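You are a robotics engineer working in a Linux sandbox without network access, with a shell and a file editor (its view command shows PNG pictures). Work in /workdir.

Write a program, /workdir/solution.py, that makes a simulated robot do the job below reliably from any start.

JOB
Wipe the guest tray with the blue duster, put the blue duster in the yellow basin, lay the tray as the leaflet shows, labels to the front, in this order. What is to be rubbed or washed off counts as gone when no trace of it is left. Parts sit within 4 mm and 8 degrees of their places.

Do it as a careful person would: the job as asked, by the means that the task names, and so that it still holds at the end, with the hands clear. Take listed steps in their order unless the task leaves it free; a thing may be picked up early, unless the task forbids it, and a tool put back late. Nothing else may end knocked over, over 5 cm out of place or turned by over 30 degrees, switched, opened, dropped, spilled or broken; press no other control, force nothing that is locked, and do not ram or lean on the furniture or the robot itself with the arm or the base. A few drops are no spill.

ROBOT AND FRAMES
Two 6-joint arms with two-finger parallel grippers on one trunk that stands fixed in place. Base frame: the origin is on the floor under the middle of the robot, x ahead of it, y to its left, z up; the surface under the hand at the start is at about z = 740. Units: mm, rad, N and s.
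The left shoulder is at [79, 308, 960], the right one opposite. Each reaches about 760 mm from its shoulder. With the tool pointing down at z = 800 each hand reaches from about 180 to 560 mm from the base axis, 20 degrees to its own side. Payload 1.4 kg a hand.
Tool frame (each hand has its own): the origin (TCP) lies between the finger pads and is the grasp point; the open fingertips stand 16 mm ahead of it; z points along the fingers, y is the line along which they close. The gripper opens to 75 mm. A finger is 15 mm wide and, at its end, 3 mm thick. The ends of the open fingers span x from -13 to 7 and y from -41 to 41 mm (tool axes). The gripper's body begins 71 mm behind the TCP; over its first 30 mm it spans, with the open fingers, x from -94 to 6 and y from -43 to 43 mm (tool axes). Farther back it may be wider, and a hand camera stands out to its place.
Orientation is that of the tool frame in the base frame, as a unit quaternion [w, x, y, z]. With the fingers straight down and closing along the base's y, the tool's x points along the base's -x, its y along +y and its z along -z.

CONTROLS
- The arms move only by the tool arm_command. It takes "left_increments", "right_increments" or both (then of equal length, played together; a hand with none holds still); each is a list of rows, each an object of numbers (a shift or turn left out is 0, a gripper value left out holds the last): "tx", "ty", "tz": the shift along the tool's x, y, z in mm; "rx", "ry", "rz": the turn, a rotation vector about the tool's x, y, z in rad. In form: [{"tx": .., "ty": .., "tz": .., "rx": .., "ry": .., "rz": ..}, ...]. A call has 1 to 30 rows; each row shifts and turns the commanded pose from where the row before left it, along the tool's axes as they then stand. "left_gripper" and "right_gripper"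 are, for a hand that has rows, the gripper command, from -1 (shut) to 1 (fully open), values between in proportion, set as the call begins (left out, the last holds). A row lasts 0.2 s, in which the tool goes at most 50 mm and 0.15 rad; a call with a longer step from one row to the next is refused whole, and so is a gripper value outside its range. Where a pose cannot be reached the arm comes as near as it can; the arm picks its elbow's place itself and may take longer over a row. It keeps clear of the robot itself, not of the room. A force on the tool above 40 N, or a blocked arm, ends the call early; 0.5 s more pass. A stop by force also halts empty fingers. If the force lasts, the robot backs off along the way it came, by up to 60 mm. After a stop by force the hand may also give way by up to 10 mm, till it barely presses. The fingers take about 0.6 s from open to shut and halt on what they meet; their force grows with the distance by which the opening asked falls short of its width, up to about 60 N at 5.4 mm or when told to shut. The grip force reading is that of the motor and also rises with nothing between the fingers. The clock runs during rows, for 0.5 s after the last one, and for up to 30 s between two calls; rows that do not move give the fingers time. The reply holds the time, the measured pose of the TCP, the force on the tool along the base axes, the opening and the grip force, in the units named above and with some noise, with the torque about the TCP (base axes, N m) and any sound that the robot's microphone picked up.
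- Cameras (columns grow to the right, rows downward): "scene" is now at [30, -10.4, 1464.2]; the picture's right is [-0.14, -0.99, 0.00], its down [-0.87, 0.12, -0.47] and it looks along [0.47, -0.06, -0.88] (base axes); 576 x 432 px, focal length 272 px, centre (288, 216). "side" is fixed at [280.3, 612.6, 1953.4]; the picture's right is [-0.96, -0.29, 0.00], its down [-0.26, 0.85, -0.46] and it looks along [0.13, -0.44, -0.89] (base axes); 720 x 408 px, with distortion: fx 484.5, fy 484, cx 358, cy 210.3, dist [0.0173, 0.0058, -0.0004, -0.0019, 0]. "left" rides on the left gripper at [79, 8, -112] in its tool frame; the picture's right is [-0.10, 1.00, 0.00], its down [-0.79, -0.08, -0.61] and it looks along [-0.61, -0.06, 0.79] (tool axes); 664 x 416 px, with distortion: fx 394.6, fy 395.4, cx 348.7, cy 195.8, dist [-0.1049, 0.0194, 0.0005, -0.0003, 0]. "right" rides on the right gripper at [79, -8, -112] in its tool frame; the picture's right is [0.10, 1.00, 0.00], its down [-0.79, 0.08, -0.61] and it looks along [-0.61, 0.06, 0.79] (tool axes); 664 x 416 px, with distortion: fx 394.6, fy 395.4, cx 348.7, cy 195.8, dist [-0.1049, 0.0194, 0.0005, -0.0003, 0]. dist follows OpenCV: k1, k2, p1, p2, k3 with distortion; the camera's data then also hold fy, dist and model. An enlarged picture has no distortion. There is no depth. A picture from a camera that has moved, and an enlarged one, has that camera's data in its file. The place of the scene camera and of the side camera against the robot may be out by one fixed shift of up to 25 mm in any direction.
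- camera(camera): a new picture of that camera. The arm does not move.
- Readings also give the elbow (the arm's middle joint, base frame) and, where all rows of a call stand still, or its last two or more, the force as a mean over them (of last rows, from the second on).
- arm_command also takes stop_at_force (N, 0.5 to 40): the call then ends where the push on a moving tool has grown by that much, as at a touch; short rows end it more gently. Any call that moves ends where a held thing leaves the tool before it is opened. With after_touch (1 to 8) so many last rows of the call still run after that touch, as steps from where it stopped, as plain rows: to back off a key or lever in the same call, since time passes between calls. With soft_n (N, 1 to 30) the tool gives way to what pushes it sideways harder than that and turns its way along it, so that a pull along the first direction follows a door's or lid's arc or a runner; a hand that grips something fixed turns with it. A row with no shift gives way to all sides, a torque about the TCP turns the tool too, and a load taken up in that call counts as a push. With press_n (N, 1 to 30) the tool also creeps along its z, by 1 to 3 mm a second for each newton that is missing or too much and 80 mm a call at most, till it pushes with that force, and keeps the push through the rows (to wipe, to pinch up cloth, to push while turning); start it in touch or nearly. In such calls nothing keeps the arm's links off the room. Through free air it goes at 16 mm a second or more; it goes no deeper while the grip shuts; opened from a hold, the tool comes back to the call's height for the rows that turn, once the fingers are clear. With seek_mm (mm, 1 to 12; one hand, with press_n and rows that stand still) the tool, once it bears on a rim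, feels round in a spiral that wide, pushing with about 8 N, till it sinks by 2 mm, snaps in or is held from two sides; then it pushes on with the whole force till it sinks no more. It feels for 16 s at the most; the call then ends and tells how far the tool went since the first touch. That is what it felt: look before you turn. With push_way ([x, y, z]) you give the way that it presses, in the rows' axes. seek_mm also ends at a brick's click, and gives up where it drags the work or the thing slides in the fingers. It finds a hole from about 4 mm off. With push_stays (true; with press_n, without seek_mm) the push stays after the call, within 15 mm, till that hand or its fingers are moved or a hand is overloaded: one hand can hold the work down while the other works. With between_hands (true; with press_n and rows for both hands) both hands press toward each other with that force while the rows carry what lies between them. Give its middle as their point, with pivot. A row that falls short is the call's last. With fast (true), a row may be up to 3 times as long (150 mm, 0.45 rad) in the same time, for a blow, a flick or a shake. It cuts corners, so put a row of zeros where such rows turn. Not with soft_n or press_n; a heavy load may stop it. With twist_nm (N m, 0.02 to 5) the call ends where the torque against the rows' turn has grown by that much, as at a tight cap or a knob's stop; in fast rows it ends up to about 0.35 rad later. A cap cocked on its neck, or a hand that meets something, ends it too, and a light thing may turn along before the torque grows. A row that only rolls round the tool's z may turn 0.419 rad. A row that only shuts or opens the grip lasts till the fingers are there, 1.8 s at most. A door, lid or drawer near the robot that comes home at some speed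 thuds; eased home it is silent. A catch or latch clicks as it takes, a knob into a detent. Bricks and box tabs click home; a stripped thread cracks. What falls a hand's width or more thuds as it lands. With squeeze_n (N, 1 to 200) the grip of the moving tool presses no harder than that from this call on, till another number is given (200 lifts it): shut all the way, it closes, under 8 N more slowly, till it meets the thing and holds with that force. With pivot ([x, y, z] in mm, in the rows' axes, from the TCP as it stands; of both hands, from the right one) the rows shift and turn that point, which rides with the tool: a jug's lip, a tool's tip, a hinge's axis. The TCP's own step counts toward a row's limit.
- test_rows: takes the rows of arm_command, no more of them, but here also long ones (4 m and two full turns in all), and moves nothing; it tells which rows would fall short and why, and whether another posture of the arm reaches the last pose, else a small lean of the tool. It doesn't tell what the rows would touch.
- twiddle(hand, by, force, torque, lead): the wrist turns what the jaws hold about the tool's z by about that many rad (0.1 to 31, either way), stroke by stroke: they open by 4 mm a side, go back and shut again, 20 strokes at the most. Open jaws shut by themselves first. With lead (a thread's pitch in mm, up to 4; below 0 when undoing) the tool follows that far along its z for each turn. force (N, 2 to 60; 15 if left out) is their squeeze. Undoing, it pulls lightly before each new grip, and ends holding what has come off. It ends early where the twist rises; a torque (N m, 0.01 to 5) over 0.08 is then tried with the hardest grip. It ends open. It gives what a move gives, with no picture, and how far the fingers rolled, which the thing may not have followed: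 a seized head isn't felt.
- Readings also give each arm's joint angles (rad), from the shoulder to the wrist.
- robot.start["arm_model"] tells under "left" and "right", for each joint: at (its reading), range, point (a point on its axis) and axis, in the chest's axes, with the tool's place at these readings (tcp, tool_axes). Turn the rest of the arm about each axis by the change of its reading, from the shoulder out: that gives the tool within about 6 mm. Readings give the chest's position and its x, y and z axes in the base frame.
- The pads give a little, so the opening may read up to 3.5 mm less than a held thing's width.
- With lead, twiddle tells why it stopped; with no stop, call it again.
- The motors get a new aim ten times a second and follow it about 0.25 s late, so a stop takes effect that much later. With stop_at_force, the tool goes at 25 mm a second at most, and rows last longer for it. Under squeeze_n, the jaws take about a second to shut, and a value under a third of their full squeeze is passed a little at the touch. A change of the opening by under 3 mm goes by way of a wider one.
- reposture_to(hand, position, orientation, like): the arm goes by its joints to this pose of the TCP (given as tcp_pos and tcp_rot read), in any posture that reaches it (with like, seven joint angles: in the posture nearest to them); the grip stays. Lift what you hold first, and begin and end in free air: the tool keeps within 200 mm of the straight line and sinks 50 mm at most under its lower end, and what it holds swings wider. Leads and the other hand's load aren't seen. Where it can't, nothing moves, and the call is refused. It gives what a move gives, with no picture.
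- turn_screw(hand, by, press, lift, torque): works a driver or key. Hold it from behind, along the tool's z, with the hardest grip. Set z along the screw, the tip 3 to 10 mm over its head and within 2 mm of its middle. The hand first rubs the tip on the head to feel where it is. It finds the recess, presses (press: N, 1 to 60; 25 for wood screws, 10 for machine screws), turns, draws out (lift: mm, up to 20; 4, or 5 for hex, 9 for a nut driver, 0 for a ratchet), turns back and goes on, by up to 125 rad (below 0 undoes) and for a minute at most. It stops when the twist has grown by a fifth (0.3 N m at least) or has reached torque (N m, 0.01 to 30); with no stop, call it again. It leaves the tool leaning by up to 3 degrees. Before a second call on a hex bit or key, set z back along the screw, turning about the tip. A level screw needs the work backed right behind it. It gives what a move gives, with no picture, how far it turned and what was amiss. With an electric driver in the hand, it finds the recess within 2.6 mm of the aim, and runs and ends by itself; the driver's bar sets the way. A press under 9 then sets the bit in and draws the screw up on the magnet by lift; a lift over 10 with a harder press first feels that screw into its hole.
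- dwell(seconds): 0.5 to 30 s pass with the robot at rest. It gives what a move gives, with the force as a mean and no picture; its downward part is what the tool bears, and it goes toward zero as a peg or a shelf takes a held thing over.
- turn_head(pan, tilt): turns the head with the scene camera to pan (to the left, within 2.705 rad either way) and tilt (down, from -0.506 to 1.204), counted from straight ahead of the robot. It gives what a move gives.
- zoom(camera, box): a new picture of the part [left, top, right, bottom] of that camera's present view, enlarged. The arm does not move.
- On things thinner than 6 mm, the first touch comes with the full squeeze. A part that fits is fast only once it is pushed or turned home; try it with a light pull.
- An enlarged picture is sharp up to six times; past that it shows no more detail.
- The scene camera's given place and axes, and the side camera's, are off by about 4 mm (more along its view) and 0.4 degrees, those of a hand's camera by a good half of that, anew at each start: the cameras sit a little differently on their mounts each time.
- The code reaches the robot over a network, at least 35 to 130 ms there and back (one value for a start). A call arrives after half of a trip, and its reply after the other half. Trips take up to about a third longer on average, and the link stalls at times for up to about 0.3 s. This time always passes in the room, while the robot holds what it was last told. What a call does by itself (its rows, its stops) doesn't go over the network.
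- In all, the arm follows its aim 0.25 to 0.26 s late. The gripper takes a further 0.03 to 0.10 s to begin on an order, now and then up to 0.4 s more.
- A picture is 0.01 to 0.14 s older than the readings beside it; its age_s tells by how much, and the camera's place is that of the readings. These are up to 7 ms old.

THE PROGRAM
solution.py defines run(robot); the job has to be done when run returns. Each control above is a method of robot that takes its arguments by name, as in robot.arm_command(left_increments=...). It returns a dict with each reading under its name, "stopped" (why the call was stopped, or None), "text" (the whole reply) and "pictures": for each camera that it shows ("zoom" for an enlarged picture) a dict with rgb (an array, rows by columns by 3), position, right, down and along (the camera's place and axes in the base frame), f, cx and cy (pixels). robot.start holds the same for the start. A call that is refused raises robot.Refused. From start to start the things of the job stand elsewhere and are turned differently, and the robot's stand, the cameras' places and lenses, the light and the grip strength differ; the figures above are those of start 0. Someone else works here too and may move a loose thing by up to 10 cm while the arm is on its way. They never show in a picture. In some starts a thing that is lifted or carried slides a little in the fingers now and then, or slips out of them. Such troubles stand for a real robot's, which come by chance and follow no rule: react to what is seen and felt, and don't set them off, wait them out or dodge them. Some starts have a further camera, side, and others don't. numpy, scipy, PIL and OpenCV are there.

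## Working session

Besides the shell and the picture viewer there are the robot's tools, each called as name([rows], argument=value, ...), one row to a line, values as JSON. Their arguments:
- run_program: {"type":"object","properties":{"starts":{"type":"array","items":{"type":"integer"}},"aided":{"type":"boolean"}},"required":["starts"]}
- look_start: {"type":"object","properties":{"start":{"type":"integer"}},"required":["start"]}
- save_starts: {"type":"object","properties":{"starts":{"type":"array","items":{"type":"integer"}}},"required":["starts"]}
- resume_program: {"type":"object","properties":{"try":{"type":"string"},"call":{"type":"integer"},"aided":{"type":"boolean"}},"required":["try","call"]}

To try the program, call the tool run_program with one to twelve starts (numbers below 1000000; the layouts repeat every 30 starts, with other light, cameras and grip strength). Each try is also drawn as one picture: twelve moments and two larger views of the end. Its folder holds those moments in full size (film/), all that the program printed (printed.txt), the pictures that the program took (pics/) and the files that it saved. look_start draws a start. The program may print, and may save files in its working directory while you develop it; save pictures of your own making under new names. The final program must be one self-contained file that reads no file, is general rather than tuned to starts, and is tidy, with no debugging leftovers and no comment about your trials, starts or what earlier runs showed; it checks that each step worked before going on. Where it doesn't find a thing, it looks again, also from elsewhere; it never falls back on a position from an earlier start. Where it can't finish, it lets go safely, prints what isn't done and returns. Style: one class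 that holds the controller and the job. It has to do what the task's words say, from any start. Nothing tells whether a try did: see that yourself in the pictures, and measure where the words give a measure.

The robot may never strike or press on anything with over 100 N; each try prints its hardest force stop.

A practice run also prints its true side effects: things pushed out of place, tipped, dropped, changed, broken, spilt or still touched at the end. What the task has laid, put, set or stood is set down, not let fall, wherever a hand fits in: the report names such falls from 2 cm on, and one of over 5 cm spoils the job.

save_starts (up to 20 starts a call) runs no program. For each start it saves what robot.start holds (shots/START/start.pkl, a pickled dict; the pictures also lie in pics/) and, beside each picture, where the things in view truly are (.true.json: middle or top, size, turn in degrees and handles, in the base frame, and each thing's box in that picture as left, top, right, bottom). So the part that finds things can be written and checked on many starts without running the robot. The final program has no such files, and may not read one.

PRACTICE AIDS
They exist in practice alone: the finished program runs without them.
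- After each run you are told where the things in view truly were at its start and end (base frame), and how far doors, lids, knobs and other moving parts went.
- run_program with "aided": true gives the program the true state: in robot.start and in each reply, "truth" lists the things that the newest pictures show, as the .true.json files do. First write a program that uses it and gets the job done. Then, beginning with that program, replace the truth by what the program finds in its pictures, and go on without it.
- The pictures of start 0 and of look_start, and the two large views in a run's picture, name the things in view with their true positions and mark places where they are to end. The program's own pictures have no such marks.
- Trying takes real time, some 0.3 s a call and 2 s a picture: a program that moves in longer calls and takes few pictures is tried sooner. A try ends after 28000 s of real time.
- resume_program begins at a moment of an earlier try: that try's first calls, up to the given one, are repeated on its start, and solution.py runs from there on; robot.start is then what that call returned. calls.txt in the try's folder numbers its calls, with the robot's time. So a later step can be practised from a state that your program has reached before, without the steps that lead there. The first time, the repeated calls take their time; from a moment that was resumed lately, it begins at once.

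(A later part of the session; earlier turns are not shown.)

run_program(starts=[78,89,81,83,84,86,87,88,61,66,69,74], aided=true)

```text
start 78: the program ran to its end; ended at 1266 s after 732 calls; force stops 0; side effects: none; picture: runs/027_start78/film.png
truly, at the start (base frame, mm): blue duster middle [315.0, -312.0, 750.0]; guest tray middle [325.0, 1.0, 750.0], turned -92.0 degrees; basin top [314.0, -313.0, 744.0], turned -88.0 degrees; teak bottle stand middle [229.0, 339.0, 752.0], turned -92.0 degrees; shampoo miniature middle [257.0, 493.0, 787.0], turned 38.0 degrees; conditioner miniature middle [532.0, 517.0, 787.0], turned 89.0 degrees; shower gel miniature middle [312.0, 253.0, 787.0], turned 75.0 degrees; body lotion miniature middle [344.0, 405.0, 787.0], turned -102.0 degrees; teak carton rack middle [479.0, 344.0, 755.0], turned -102.0 degrees; dental kit carton middle [309.0, 347.0, 790.0], turned 153.0 degrees; vanity kit carton middle [468.0, 533.0, 777.0], turned 112.0 degrees; shower cap carton middle [367.0, 326.0, 777.0], turned -85.0 degrees; grey soap dish middle [586.0, 417.0, 749.0], turned -99.0 degrees; wrapped guest soap middle [570.0, 315.0, 751.0], turned -62.0 degrees; teak coaster middle [647.0, -321.0, 748.0], turned 4.0 degrees; tooth glass middle [521.0, -290.0, 783.0], turned 34.0 degrees
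truly, at the end (base frame, mm): blue duster middle [315.0, -312.0, 750.0]; guest tray middle [325.0, 1.0, 750.0], turned -92.0 degrees; basin top [314.0, -313.0, 744.0], turned -88.0 degrees; teak bottle stand middle [330.0, 59.0, 756.0], turned -92.0 degrees; shampoo miniature middle [322.0, 236.0, 787.0], turned 95.0 degrees; conditioner miniature middle [344.0, 117.0, 785.0], turned -2.0 degrees; shower gel miniature middle [329.0, 36.0, 797.0], turned -95.0 degrees; body lotion miniature middle [327.0, -9.0, 797.0], turned -90.0 degrees; teak carton rack middle [412.0, 57.0, 759.0], turned 88.0 degrees; dental kit carton middle [414.0, 117.0, 800.0], turned -93.0 degrees; vanity kit carton middle [412.0, 57.0, 787.0], turned -92.0 degrees; shower cap carton middle [409.0, -2.0, 787.0], turned -92.0 degrees; grey soap dish middle [252.0, 61.0, 753.0], turned -92.0 degrees; wrapped guest soap middle [570.0, 316.0, 751.0], turned -62.0 degrees; teak coaster middle [372.0, -119.0, 752.0], turned -13.0 degrees; tooth glass middle [521.0, -290.0, 783.0], turned 34.0 degrees
LATE
Not done: laying the conditioner, laying the shampoo, laying the soap, laying the back glass, laying the front glass, laying the back cover, laying the front cover
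1266 s; tries 141111211825200000

start 89: the program ran to its end; ended at 1264 s after 752 calls; force stops 0; side effects: none; picture: runs/027_start89/film.png
truly, at the start (base frame, mm): blue duster middle [237.0, -231.0, 750.0]; guest tray middle [310.0, 100.0, 750.0], turned -90.0 degrees; basin top [236.0, -231.0, 744.0], turned -90.0 degrees; teak bottle stand middle [201.0, 470.0, 752.0], turned -74.0 degrees; shampoo miniature middle [497.0, 147.0, 787.0], turned -94.0 degrees; conditioner miniature middle [185.0, 322.0, 787.0], turned 44.0 degrees; shower gel miniature middle [313.0, 317.0, 787.0], turned -53.0 degrees; body lotion miniature middle [510.0, 337.0, 787.0], turned 38.0 degrees; teak carton rack middle [394.0, 394.0, 755.0], turned -82.0 degrees; dental kit carton middle [204.0, 647.0, 790.0], turned -58.0 degrees; vanity kit carton middle [621.0, 368.0, 777.0], turned -14.0 degrees; shower cap carton middle [484.0, 204.0, 777.0], turned -29.0 degrees; grey soap dish middle [512.0, 442.0, 749.0], turned 79.0 degrees; wrapped guest soap middle [470.0, 621.0, 751.0], turned 48.0 degrees; teak coaster middle [631.0, -292.0, 748.0], turned 10.0 degrees; tooth glass middle [506.0, -20.0, 783.0], turned -162.0 degrees
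truly, at the end (base frame, mm): blue duster middle [237.0, -231.0, 750.0]; guest tray middle [310.0, 100.0, 750.0], turned -90.0 degrees; basin top [236.0, -231.0, 744.0], turned -90.0 degrees; teak bottle stand middle [311.0, 159.0, 756.0], turned 90.0 degrees; shampoo miniature middle [312.0, 229.0, 797.0], turned -89.0 degrees; conditioner miniature middle [312.0, 181.0, 797.0], turned -91.0 degrees; shower gel miniature middle [312.0, 135.0, 797.0], turned -89.0 degrees; body lotion miniature middle [312.0, 91.0, 797.0], turned -89.0 degrees; teak carton rack middle [394.0, 159.0, 759.0], turned 90.0 degrees; dental kit carton middle [395.0, 219.0, 800.0], turned -90.0 degrees; vanity kit carton middle [395.0, 159.0, 787.0], turned -90.0 degrees; shower cap carton middle [394.0, 99.0, 787.0], turned -91.0 degrees; grey soap dish middle [234.0, 158.0, 753.0], turned -91.0 degrees; wrapped guest soap middle [235.0, 159.0, 759.0], turned -92.0 degrees; teak coaster middle [623.0, -224.0, 748.0], turned 87.0 degrees; tooth glass middle [506.0, -20.0, 783.0], turned -162.0 degrees
LATE
Not done: laying the front coaster, laying the front glass, laying the back cover, laying the front cover
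1264 s; tries 111115321114363000

start 81: the program ran to its end; ended at 1161 s after 721 calls; force stops 0; side effects: none; picture: runs/027_start81/film.png
truly, at the start (base frame, mm): blue duster middle [355.0, -203.0, 750.0]; guest tray middle [406.0, 154.0, 750.0], turned -90.0 degrees; basin top [355.0, -203.0, 744.0], turned -102.0 degrees; teak bottle stand middle [313.0, 494.0, 752.0], turned -104.0 degrees; shampoo miniature middle [579.0, 96.0, 787.0], turned 21.0 degrees; conditioner miniature middle [400.0, 553.0, 787.0], turned 73.0 degrees; shower gel miniature middle [242.0, 346.0, 787.0], turned -7.0 degrees; body lotion miniature middle [618.0, 562.0, 787.0], turned 113.0 degrees; teak carton rack middle [469.0, 629.0, 755.0], turned -86.0 degrees; dental kit carton middle [602.0, 649.0, 790.0], turned -2.0 degrees; vanity kit carton middle [315.0, 674.0, 777.0], turned 108.0 degrees; shower cap carton middle [414.0, 421.0, 777.0], turned 85.0 degrees; grey soap dish middle [587.0, 445.0, 749.0], turned -110.0 degrees; wrapped guest soap middle [716.0, 490.0, 751.0], turned -60.0 degrees; teak coaster middle [604.0, -13.0, 748.0], turned -149.0 degrees; tooth glass middle [593.0, -123.0, 783.0], turned 20.0 degrees
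truly, at the end (base frame, mm): blue duster middle [354.0, -203.0, 750.0]; guest tray middle [406.0, 154.0, 750.0], turned -90.0 degrees; basin top [354.0, -203.0, 744.0], turned -101.0 degrees; teak bottle stand middle [407.0, 212.0, 756.0], turned 90.0 degrees; shampoo miniature middle [408.0, 280.0, 797.0], turned -90.0 degrees; conditioner miniature middle [407.0, 236.0, 797.0], turned -90.0 degrees; shower gel miniature middle [408.0, 190.0, 797.0], turned -89.0 degrees; body lotion miniature middle [408.0, 143.0, 797.0], turned -90.0 degrees; teak carton rack middle [514.0, 381.0, 760.0], turned 148.0 degrees; dental kit carton middle [602.0, 649.0, 790.0], turned -2.0 degrees; vanity kit carton middle [315.0, 674.0, 777.0], turned 108.0 degrees; shower cap carton middle [407.0, 423.0, 777.0], turned 71.0 degrees; grey soap dish middle [330.0, 213.0, 753.0], turned 91.0 degrees; wrapped guest soap middle [331.0, 214.0, 759.0], turned -89.0 degrees; teak coaster middle [455.0, 36.0, 752.0], turned -135.0 degrees; tooth glass middle [456.0, 35.0, 793.0], turned 68.0 degrees
Not done: laying the carton rack, laying the vanity kit, laying the shower cap, laying the dental kit
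1159 s; tries 162432000241225312

start 83: the program ran to its end; ended at 1262 s after 741 calls; force stops 0; side effects: none; picture: runs/027_start83/film.png
truly, at the start (base frame, mm): blue duster middle [331.0, -324.0, 750.0]; guest tray middle [337.0, -14.0, 750.0], turned -97.0 degrees; basin top [331.0, -324.0, 744.0], turned -92.0 degrees; teak bottle stand middle [246.0, 342.0, 752.0], turned -93.0 degrees; shampoo miniature middle [464.0, 241.0, 787.0], turned -157.0 degrees; conditioner miniature middle [383.0, 469.0, 787.0], turned 2.0 degrees; shower gel miniature middle [359.0, 221.0, 787.0], turned 171.0 degrees; body lotion miniature middle [363.0, 375.0, 787.0], turned 113.0 degrees; teak carton rack middle [629.0, 319.0, 755.0], turned 162.0 degrees; dental kit carton middle [583.0, 22.0, 790.0], turned 141.0 degrees; vanity kit carton middle [359.0, 521.0, 777.0], turned 179.0 degrees; shower cap carton middle [491.0, 414.0, 777.0], turned -10.0 degrees; grey soap dish middle [503.0, 526.0, 749.0], turned 150.0 degrees; wrapped guest soap middle [585.0, 226.0, 751.0], turned 23.0 degrees; teak coaster middle [476.0, -337.0, 748.0], turned 92.0 degrees; tooth glass middle [582.0, -127.0, 783.0], turned 155.0 degrees
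truly, at the end (base frame, mm): blue duster middle [331.0, -324.0, 750.0]; guest tray middle [337.0, -14.0, 750.0], turned -97.0 degrees; basin top [331.0, -324.0, 744.0], turned -92.0 degrees; teak bottle stand middle [344.0, 45.0, 756.0], turned 82.0 degrees; shampoo miniature middle [268.0, 101.0, 761.0], turned -37.0 degrees; conditioner miniature middle [348.0, 67.0, 797.0], turned -97.0 degrees; shower gel miniature middle [342.0, 22.0, 797.0], turned -97.0 degrees; body lotion miniature middle [363.0, 375.0, 787.0], turned 113.0 degrees; teak carton rack middle [428.0, 33.0, 759.0], turned 82.0 degrees; dental kit carton middle [437.0, 92.0, 800.0], turned -97.0 degrees; vanity kit carton middle [428.0, 32.0, 787.0], turned -99.0 degrees; shower cap carton middle [420.0, -27.0, 787.0], turned -98.0 degrees; grey soap dish middle [420.0, 179.0, 759.0], turned 173.0 degrees; wrapped guest soap middle [585.0, 226.0, 751.0], turned 23.0 degrees; teak coaster middle [374.0, -138.0, 752.0], turned -40.0 degrees; tooth glass middle [582.0, -127.0, 783.0], turned 155.0 degrees
LATE
Not done: laying the soap dish, laying the shampoo, laying the body lotion, laying the soap, laying the back glass, laying the front glass, laying the back cover, laying the front cover
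1262 s; tries 351342217114000000

start 84: the program ran to its end; ended at 1262 s after 796 calls; force stops 0; side effects: gt bottle2 was dropped, not set down; gt stand was dropped, not set down; gt dish was dropped, not set down; gt rack was dropped, not set down; gt glass0 was dropped, not set down; picture: runs/027_start84/film.png
truly, at the start (base frame, mm): blue duster middle [303.0, -230.0, 750.0]; guest tray middle [425.0, 109.0, 750.0], turned 95.0 degrees; basin top [303.0, -230.0, 744.0], turned -90.0 degrees; teak bottle stand middle [230.0, 500.0, 752.0], turned -95.0 degrees; shampoo miniature middle [323.0, 378.0, 787.0], turned -58.0 degrees; conditioner miniature middle [217.0, 247.0, 787.0], turned -13.0 degrees; shower gel miniature middle [382.0, 649.0, 787.0], turned -45.0 degrees; body lotion miniature middle [419.0, 349.0, 787.0], turned -116.0 degrees; teak carton rack middle [462.0, 617.0, 755.0], turned 97.0 degrees; dental kit carton middle [311.0, 486.0, 790.0], turned 21.0 degrees; vanity kit carton middle [315.0, 580.0, 777.0], turned -74.0 degrees; shower cap carton middle [372.0, 582.0, 777.0], turned -110.0 degrees; grey soap dish middle [531.0, 407.0, 749.0], turned 17.0 degrees; wrapped guest soap middle [692.0, 484.0, 751.0], turned -86.0 degrees; teak coaster middle [652.0, -219.0, 748.0], turned 109.0 degrees; tooth glass middle [737.0, -262.0, 783.0], turned 100.0 degrees
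truly, at the end (base frame, mm): blue duster middle [302.0, -236.0, 750.0]; guest tray middle [425.0, 109.0, 750.0], turned 95.0 degrees; basin top [301.0, -236.0, 744.0], turned -92.0 degrees; teak bottle stand middle [422.0, 168.0, 756.0], turned -84.0 degrees; shampoo miniature middle [415.0, 236.0, 797.0], turned -83.0 degrees; conditioner miniature middle [419.0, 190.0, 797.0], turned -85.0 degrees; shower gel miniature middle [423.0, 146.0, 797.0], turned -88.0 degrees; body lotion miniature middle [428.0, 99.0, 797.0], turned -85.0 degrees; teak carton rack middle [504.0, 175.0, 759.0], turned 95.0 degrees; dental kit carton middle [500.0, 236.0, 800.0], turned -85.0 degrees; vanity kit carton middle [504.0, 174.0, 787.0], turned -85.0 degrees; shower cap carton middle [510.0, 116.0, 787.0], turned -85.0 degrees; grey soap dish middle [344.0, 162.0, 753.0], turned -85.0 degrees; wrapped guest soap middle [427.0, 161.0, 856.0], turned -84.0 degrees; teak coaster middle [392.0, -13.0, 752.0], turned 9.0 degrees; tooth glass middle [337.0, -102.0, 765.0], turned -157.0 degrees
LATE
Not done: laying the vanity kit, laying the soap, laying the front glass, laying the back cover, laying the front cover
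1262 s; tries 32522323131141200

start 86: the program ran to its end; ended at 901 s after 611 calls; force stops 0; side effects: none; picture: runs/027_start86/film.png
truly, at the start (base frame, mm): blue duster middle [300.0, -293.0, 750.0]; guest tray middle [360.0, 50.0, 750.0], turned -90.0 degrees; basin top [300.0, -293.0, 744.0], turned -93.0 degrees; teak bottle stand middle [229.0, 446.0, 752.0], turned -95.0 degrees; shampoo miniature middle [531.0, 226.0, 787.0], turned 176.0 degrees; conditioner miniature middle [323.0, 549.0, 787.0], turned 162.0 degrees; shower gel miniature middle [223.0, 272.0, 787.0], turned -106.0 degrees; body lotion miniature middle [655.0, 314.0, 787.0], turned -123.0 degrees; teak carton rack middle [439.0, 354.0, 755.0], turned -98.0 degrees; dental kit carton middle [307.0, 323.0, 790.0], turned -90.0 degrees; vanity kit carton middle [535.0, 65.0, 777.0], turned -70.0 degrees; shower cap carton middle [528.0, 575.0, 777.0], turned 93.0 degrees; grey soap dish middle [597.0, 469.0, 749.0], turned 7.0 degrees; wrapped guest soap middle [567.0, 311.0, 751.0], turned -140.0 degrees; teak coaster middle [443.0, -483.0, 748.0], turned 42.0 degrees; tooth glass middle [596.0, -277.0, 783.0], turned 57.0 degrees
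truly, at the end (base frame, mm): blue duster middle [300.0, -293.0, 750.0]; guest tray middle [360.0, 50.0, 750.0], turned -90.0 degrees; basin top [300.0, -293.0, 744.0], turned -93.0 degrees; teak bottle stand middle [362.0, 109.0, 756.0], turned 90.0 degrees; shampoo miniature middle [361.0, 178.0, 797.0], turned -90.0 degrees; conditioner miniature middle [362.0, 131.0, 797.0], turned -89.0 degrees; shower gel miniature middle [362.0, 86.0, 797.0], turned -89.0 degrees; body lotion miniature middle [362.0, 39.0, 797.0], turned -92.0 degrees; teak carton rack middle [445.0, 108.0, 759.0], turned 90.0 degrees; dental kit carton middle [445.0, 168.0, 800.0], turned -90.0 degrees; vanity kit carton middle [522.0, 100.0, 761.0], turned -90.0 degrees; shower cap carton middle [572.0, 85.0, 767.0], turned -91.0 degrees; grey soap dish middle [285.0, 108.0, 753.0], turned -90.0 degrees; wrapped guest soap middle [286.0, 108.0, 759.0], turned -90.0 degrees; teak coaster middle [412.0, -68.0, 752.0], turned 72.0 degrees; tooth glass middle [315.0, -69.0, 793.0], turned -30.0 degrees
Not done: laying the vanity kit, laying the shower cap
901 s; tries 1211216161214211222

start 87: the program ran to its end; ended at 1253 s after 820 calls; force stops 0; side effects: none; picture: runs/027_start87/film.png
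truly, at the start (base frame, mm): blue duster middle [242.0, -374.0, 750.0]; guest tray middle [305.0, -48.0, 750.0], turned -92.0 degrees; basin top [241.0, -374.0, 744.0], turned -80.0 degrees; teak bottle stand middle [210.0, 364.0, 752.0], turned 88.0 degrees; shampoo miniature middle [360.0, 207.0, 787.0], turned 95.0 degrees; conditioner miniature middle [236.0, 173.0, 787.0], turned 6.0 degrees; shower gel miniature middle [502.0, 256.0, 787.0], turned -47.0 degrees; body lotion miniature middle [350.0, 331.0, 787.0], turned -128.0 degrees; teak carton rack middle [431.0, 296.0, 755.0], turned 88.0 degrees; dental kit carton middle [536.0, 413.0, 790.0], turned -169.0 degrees; vanity kit carton middle [408.0, 435.0, 777.0], turned 13.0 degrees; shower cap carton middle [575.0, 248.0, 777.0], turned 48.0 degrees; grey soap dish middle [658.0, 261.0, 749.0], turned 73.0 degrees; wrapped guest soap middle [510.0, 127.0, 751.0], turned 80.0 degrees; teak coaster middle [401.0, -288.0, 748.0], turned -86.0 degrees; tooth glass middle [412.0, -384.0, 783.0], turned -114.0 degrees
truly, at the end (base frame, mm): blue duster middle [242.0, -374.0, 750.0]; guest tray middle [305.0, -48.0, 750.0], turned -92.0 degrees; basin top [241.0, -374.0, 744.0], turned -80.0 degrees; teak bottle stand middle [309.0, 10.0, 756.0], turned -92.0 degrees; shampoo miniature middle [313.0, 78.0, 797.0], turned -94.0 degrees; conditioner miniature middle [310.0, 33.0, 797.0], turned -93.0 degrees; shower gel miniature middle [309.0, -13.0, 797.0], turned -93.0 degrees; body lotion miniature middle [307.0, -58.0, 797.0], turned -90.0 degrees; teak carton rack middle [394.0, 6.0, 759.0], turned -92.0 degrees; dental kit carton middle [396.0, 66.0, 800.0], turned -92.0 degrees; vanity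 kit carton middle [394.0, 5.0, 787.0], turned -92.0 degrees; shower cap carton middle [391.0, -55.0, 787.0], turned -92.0 degrees; grey soap dish middle [233.0, 14.0, 753.0], turned 88.0 degrees; wrapped guest soap middle [236.0, 14.0, 759.0], turned -89.0 degrees; teak coaster middle [359.0, -164.0, 752.0], turned -116.0 degrees; tooth glass middle [249.0, -185.0, 769.0], turned -87.0 degrees
LATE
Not done: laying the front glass, laying the back cover, laying the front cover
1252 s; tries 55342434111633200

start 88: the program ran to its end; ended at 1115 s after 798 calls; force stops 0; side effects: none; picture: runs/027_start88/film.png
truly, at the start (base frame, mm): blue duster middle [309.0, -194.0, 750.0]; guest tray middle [360.0, 150.0, 750.0], turned -90.0 degrees; basin top [309.0, -195.0, 744.0], turned -86.0 degrees; teak bottle stand middle [250.0, 663.0, 752.0], turned -83.0 degrees; shampoo miniature middle [434.0, 367.0, 787.0], turned -167.0 degrees; conditioner miniature middle [342.0, 656.0, 787.0], turned 75.0 degrees; shower gel miniature middle [196.0, 250.0, 787.0], turned 98.0 degrees; body lotion miniature middle [426.0, 463.0, 787.0], turned 57.0 degrees; teak carton rack middle [419.0, 550.0, 755.0], turned -11.0 degrees; dental kit carton middle [541.0, 127.0, 790.0], turned -29.0 degrees; vanity kit carton middle [540.0, 383.0, 777.0], turned 146.0 degrees; shower cap carton middle [619.0, 441.0, 777.0], turned 130.0 degrees; grey soap dish middle [592.0, 612.0, 749.0], turned 113.0 degrees; wrapped guest soap middle [305.0, 409.0, 751.0], turned -146.0 degrees; teak coaster middle [506.0, -393.0, 748.0], turned 146.0 degrees; tooth glass middle [567.0, -94.0, 783.0], turned 0.0 degrees
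truly, at the end (base frame, mm): blue duster middle [303.0, -211.0, 750.0]; guest tray middle [360.0, 150.0, 750.0], turned -90.0 degrees; basin top [303.0, -212.0, 744.0], turned -90.0 degrees; teak bottle stand middle [363.0, 208.0, 756.0], turned -91.0 degrees; shampoo miniature middle [363.0, 277.0, 797.0], turned -92.0 degrees; conditioner miniature middle [364.0, 232.0, 797.0], turned -92.0 degrees; shower gel miniature middle [363.0, 186.0, 797.0], turned -92.0 degrees; body lotion miniature middle [363.0, 139.0, 797.0], turned -92.0 degrees; teak carton rack middle [444.0, 209.0, 759.0], turned -91.0 degrees; dental kit carton middle [446.0, 269.0, 800.0], turned -92.0 degrees; vanity kit carton middle [443.0, 208.0, 787.0], turned -92.0 degrees; shower cap carton middle [443.0, 149.0, 787.0], turned -91.0 degrees; grey soap dish middle [285.0, 210.0, 753.0], turned -90.0 degrees; wrapped guest soap middle [285.0, 209.0, 759.0], turned -89.0 degrees; teak coaster middle [409.0, 32.0, 752.0], turned -20.0 degrees; tooth glass middle [408.0, 32.0, 793.0], turned 153.0 degrees
Done: tray wiped, duster in the basin, tray laid.
1114 s; tries 23511131442123221

start 61: the program ran to its end; ended at 1270 s after 694 calls; force stops 0; side effects: none; picture: runs/027_start61/film.png
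truly, at the start (base frame, mm): blue duster middle [346.0, -211.0, 750.0]; guest tray middle [386.0, 133.0, 750.0], turned -88.0 degrees; basin top [346.0, -211.0, 744.0], turned -85.0 degrees; teak bottle stand middle [299.0, 577.0, 752.0], turned 85.0 degrees; shampoo miniature middle [693.0, 410.0, 787.0], turned 79.0 degrees; conditioner miniature middle [394.0, 352.0, 787.0], turned 74.0 degrees; shower gel miniature middle [301.0, 411.0, 787.0], turned -9.0 degrees; body lotion miniature middle [412.0, 628.0, 787.0], turned -126.0 degrees; teak carton rack middle [518.0, 478.0, 755.0], turned -87.0 degrees; dental kit carton middle [618.0, 264.0, 790.0], turned -164.0 degrees; vanity kit carton middle [453.0, 510.0, 777.0], turned 146.0 degrees; shower cap carton middle [244.0, 420.0, 777.0], turned 85.0 degrees; grey soap dish middle [614.0, 523.0, 749.0], turned -38.0 degrees; wrapped guest soap middle [515.0, 626.0, 751.0], turned -126.0 degrees; teak coaster middle [529.0, -129.0, 748.0], turned 25.0 degrees; tooth glass middle [442.0, -365.0, 783.0], turned -84.0 degrees
truly, at the end (base frame, mm): blue duster middle [346.0, -211.0, 750.0]; guest tray middle [386.0, 133.0, 750.0], turned -88.0 degrees; basin top [346.0, -211.0, 744.0], turned -85.0 degrees; teak bottle stand middle [385.0, 191.0, 756.0], turned -89.0 degrees; shampoo miniature middle [383.0, 261.0, 797.0], turned -89.0 degrees; conditioner miniature middle [385.0, 215.0, 797.0], turned -92.0 degrees; shower gel miniature middle [386.0, 169.0, 797.0], turned -90.0 degrees; body lotion miniature middle [387.0, 123.0, 797.0], turned -90.0 degrees; teak carton rack middle [486.0, 178.0, 759.0], turned -88.0 degrees; dental kit carton middle [618.0, 264.0, 790.0], turned -164.0 degrees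; vanity kit carton middle [323.0, 523.0, 777.0], turned -135.0 degrees; shower cap carton middle [244.0, 420.0, 777.0], turned 85.0 degrees; grey soap dish middle [452.0, 187.0, 776.0], turned -180.0 degrees; wrapped guest soap middle [515.0, 626.0, 751.0], turned -126.0 degrees; teak coaster middle [440.0, 15.0, 752.0], turned -152.0 degrees; tooth glass middle [440.0, -365.0, 783.0], turned -84.0 degrees
LATE
Not done: laying the carton rack, laying the soap dish, laying the vanity kit, laying the shower cap, laying the dental kit, laying the soap, laying the back glass, laying the front glass, laying the back cover, laying the front cover
1270 s; tries 1521432100322401000

start 66: the program ran to its end; ended at 1272 s after 732 calls; force stops 0; side effects: none; picture: runs/027_start66/film.png
truly, at the start (base frame, mm): blue duster middle [317.0, -443.0, 750.0]; guest tray middle [337.0, -119.0, 750.0], turned -91.0 degrees; basin top [317.0, -443.0, 744.0], turned -84.0 degrees; teak bottle stand middle [241.0, 222.0, 752.0], turned -96.0 degrees; shampoo miniature middle [321.0, 258.0, 787.0], turned -80.0 degrees; conditioner miniature middle [602.0, 210.0, 787.0], turned 170.0 degrees; shower gel miniature middle [439.0, 111.0, 787.0], turned 108.0 degrees; body lotion miniature middle [380.0, 285.0, 787.0], turned 168.0 degrees; teak carton rack middle [521.0, 232.0, 755.0], turned -94.0 degrees; dental kit carton middle [399.0, 197.0, 790.0], turned 147.0 degrees; vanity kit carton middle [610.0, 380.0, 777.0], turned 105.0 degrees; shower cap carton middle [329.0, 373.0, 777.0], turned -73.0 degrees; grey soap dish middle [672.0, 240.0, 749.0], turned 88.0 degrees; wrapped guest soap middle [550.0, 2.0, 751.0], turned 114.0 degrees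; teak coaster middle [540.0, -151.0, 748.0], turned -114.0 degrees; tooth glass middle [483.0, -430.0, 783.0], turned -174.0 degrees
truly, at the end (base frame, mm): blue duster middle [317.0, -443.0, 750.0]; guest tray middle [337.0, -119.0, 750.0], turned -91.0 degrees; basin top [317.0, -443.0, 744.0], turned -84.0 degrees; teak bottle stand middle [339.0, -60.0, 756.0], turned -91.0 degrees; shampoo miniature middle [340.0, 9.0, 797.0], turned -89.0 degrees; conditioner miniature middle [340.0, -37.0, 797.0], turned -90.0 degrees; shower gel miniature middle [339.0, -84.0, 797.0], turned -94.0 degrees; body lotion miniature middle [339.0, -128.0, 797.0], turned -90.0 degrees; teak carton rack middle [422.0, -63.0, 759.0], turned -91.0 degrees; dental kit carton middle [423.0, -3.0, 800.0], turned -91.0 degrees; vanity kit carton middle [422.0, -64.0, 787.0], turned -91.0 degrees; shower cap carton middle [421.0, -123.0, 787.0], turned -90.0 degrees; grey soap dish middle [262.0, -59.0, 753.0], turned -91.0 degrees; wrapped guest soap middle [258.0, 120.0, 751.0], turned 60.0 degrees; teak coaster middle [290.0, -236.0, 752.0], turned 33.0 degrees; tooth glass middle [483.0, -430.0, 783.0], turned -174.0 degrees
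LATE
Not done: laying the soap, laying the back glass, laying the front glass, laying the back cover, laying the front cover
1272 s; tries 33211464223420000

start 69: the program ran to its end; ended at 1260 s after 834 calls; force stops 0; side effects: none; picture: runs/027_start69/film.png
truly, at the start (base frame, mm): blue duster middle [297.0, -347.0, 750.0]; guest tray middle [327.0, -4.0, 750.0], turned -88.0 degrees; basin top [297.0, -347.0, 744.0], turned -87.0 degrees; teak bottle stand middle [243.0, 292.0, 752.0], turned -86.0 degrees; shampoo miniature middle [289.0, 560.0, 787.0], turned 168.0 degrees; conditioner miniature middle [456.0, 463.0, 787.0], turned 14.0 degrees; shower gel miniature middle [316.0, 369.0, 787.0], turned 179.0 degrees; body lotion miniature middle [384.0, 246.0, 787.0], turned -171.0 degrees; teak carton rack middle [457.0, 297.0, 755.0], turned 90.0 degrees; dental kit carton middle [654.0, 407.0, 790.0], turned 52.0 degrees; vanity kit carton middle [538.0, 386.0, 777.0], turned 74.0 degrees; shower cap carton middle [371.0, 427.0, 777.0], turned -174.0 degrees; grey soap dish middle [655.0, 307.0, 749.0], turned -138.0 degrees; wrapped guest soap middle [540.0, 222.0, 751.0], turned 129.0 degrees; teak coaster middle [558.0, 23.0, 748.0], turned 104.0 degrees; tooth glass middle [555.0, -125.0, 783.0], turned 73.0 degrees
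truly, at the end (base frame, mm): blue duster middle [297.0, -347.0, 750.0]; guest tray middle [327.0, -4.0, 750.0], turned -88.0 degrees; basin top [297.0, -347.0, 744.0], turned -87.0 degrees; teak bottle stand middle [327.0, 55.0, 756.0], turned -87.0 degrees; shampoo miniature middle [325.0, 123.0, 797.0], turned -88.0 degrees; conditioner miniature middle [327.0, 78.0, 797.0], turned -88.0 degrees; shower gel miniature middle [329.0, 32.0, 797.0], turned -86.0 degrees; body lotion miniature middle [331.0, -14.0, 797.0], turned -86.0 degrees; teak carton rack middle [410.0, 57.0, 759.0], turned -90.0 degrees; dental kit carton middle [409.0, 117.0, 800.0], turned -90.0 degrees; vanity kit carton middle [411.0, 58.0, 787.0], turned -90.0 degrees; shower cap carton middle [410.0, -3.0, 787.0], turned -90.0 degrees; grey soap dish middle [251.0, 54.0, 753.0], turned 92.0 degrees; wrapped guest soap middle [251.0, 53.0, 759.0], turned -88.0 degrees; teak coaster middle [287.0, -123.0, 752.0], turned -39.0 degrees; tooth glass middle [237.0, -141.0, 776.0], turned 170.0 degrees
LATE
Not done: laying the back coaster, laying the back glass, laying the front glass, laying the back cover, laying the front cover
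1260 s; tries 42743417141231400

start 74: the program ran to its end; ended at 1269 s after 938 calls; force stops 0; side effects: none; picture: runs/027_start74/film.png
truly, at the start (base frame, mm): blue duster middle [290.0, -313.0, 750.0]; guest tray middle [345.0, 69.0, 750.0], turned -91.0 degrees; basin top [290.0, -313.0, 744.0], turned -88.0 degrees; teak bottle stand middle [243.0, 372.0, 752.0], turned -80.0 degrees; shampoo miniature middle [344.0, 337.0, 787.0], turned -135.0 degrees; conditioner miniature middle [329.0, 610.0, 787.0], turned 35.0 degrees; shower gel miniature middle [407.0, 445.0, 787.0], turned -31.0 degrees; body lotion miniature middle [312.0, 523.0, 787.0], turned -149.0 degrees; teak carton rack middle [504.0, 327.0, 755.0], turned 13.0 degrees; dental kit carton middle [554.0, 70.0, 790.0], turned -132.0 degrees; vanity kit carton middle [326.0, 441.0, 777.0], turned -149.0 degrees; shower cap carton middle [644.0, 402.0, 777.0], turned -152.0 degrees; grey soap dish middle [539.0, 519.0, 749.0], turned 76.0 degrees; wrapped guest soap middle [561.0, 232.0, 751.0], turned -37.0 degrees; teak coaster middle [515.0, -186.0, 748.0], turned 166.0 degrees; tooth glass middle [564.0, -60.0, 783.0], turned -125.0 degrees
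truly, at the end (base frame, mm): blue duster middle [290.0, -313.0, 750.0]; guest tray middle [345.0, 69.0, 750.0], turned -91.0 degrees; basin top [290.0, -313.0, 744.0], turned -88.0 degrees; teak bottle stand middle [348.0, 128.0, 756.0], turned -92.0 degrees; shampoo miniature middle [349.0, 197.0, 797.0], turned -91.0 degrees; conditioner miniature middle [348.0, 152.0, 797.0], turned -91.0 degrees; shower gel miniature middle [347.0, 105.0, 797.0], turned -95.0 degrees; body lotion miniature middle [347.0, 60.0, 797.0], turned -92.0 degrees; teak carton rack middle [431.0, 127.0, 759.0], turned -91.0 degrees; dental kit carton middle [433.0, 186.0, 800.0], turned -91.0 degrees; vanity kit carton middle [432.0, 126.0, 787.0], turned -91.0 degrees; shower cap carton middle [431.0, 68.0, 787.0], turned -91.0 degrees; grey soap dish middle [272.0, 128.0, 753.0], turned -91.0 degrees; wrapped guest soap middle [388.0, 127.0, 763.0], turned -95.0 degrees; teak coaster middle [394.0, -49.0, 752.0], turned 73.0 degrees; tooth glass middle [300.0, -48.0, 793.0], turned -35.0 degrees
LATE
Not done: laying the soap, laying the front cover
1269 s; tries 135124214231151121
```

```bash
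cd /workdir && ls dev tmp runs | head -150 && wc -l dev/*.py solution.py
```

```text
dev:
arm.py
cloth.py
ctl.py
ctl_job.py
ctl_lay.py
ctl_wipe.py
data.py
debug.py
detect.py
geom.py
kin.py
labels.py
load.py
parts.py
plan.py
shapes.py
track.py
views.py
vision.py
viz.py

runs:
002_start1
004_start4
005_start4
006_start4
007_start0
007_start1
007_start2
007_start3
007_start4
007_start5
008_start4
009_start1
009_start3
010_start1
010_start3
011_start22
011_start6
012_start0
012_start1
012_start10
012_start11
012_start2
012_start3
012_start4
012_start5
012_start6
012_start7
012_start8
012_start9
013_start12
013_start13
013_start14
013_start15
013_start16
013_start17
013_start18
013_start19
013_start20
014_start21
014_start22
014_start23
014_start24
014_start25
014_start26
014_start27
014_start28
014_start29
015_start9
016_start9
017_start9
018_start1
018_start9
019_start0
019_start1
019_start10
019_start12
019_start2
019_start3
019_start4
019_start5
019_start6
019_start7
019_start8
019_start9
020_start0
020_start1
020_start13
020_start14
020_start15
020_start16
020_start17
020_start5
020_start6
020_start7
021_start0
021_start1
021_start10
021_start13
021_start15
021_start16
021_start17
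021_start2
021_start21
021_start25
021_start3
021_start7
022_start10
022_start17
022_start2
022_start21
022_start25
022_start3
023_start26
023_start3
024_start31
024_start32
024_start33
024_start34
024_start35
024_start36
024_start40
024_start41
024_start44
024_start45
024_start47
024_start55
025_start37
025_start38
025_start39
025_start42
025_start43
025_start46
025_start48
025_start49
025_start50
025_start52
025_start59
025_start60
026_start48
026_start59
027_start61
027_start66
027_start69
027_start74
027_start78
027_start81
027_start83
   189 dev/arm.py
    73 dev/cloth.py
   395 dev/ctl.py
    51 dev/ctl_job.py
   367 dev/ctl_lay.py
   103 dev/ctl_wipe.py
    24 dev/data.py
   226 dev/debug.py
   352 dev/detect.py
   108 dev/geom.py
    41 dev/kin.py
   159 dev/labels.py
     6 dev/load.py
   217 dev/parts.py
   466 dev/plan.py
   107 dev/shapes.py
   103 dev/track.py
    24 dev/views.py
   236 dev/vision.py
    21 dev/viz.py
  3177 solution.py
  6445 total
```

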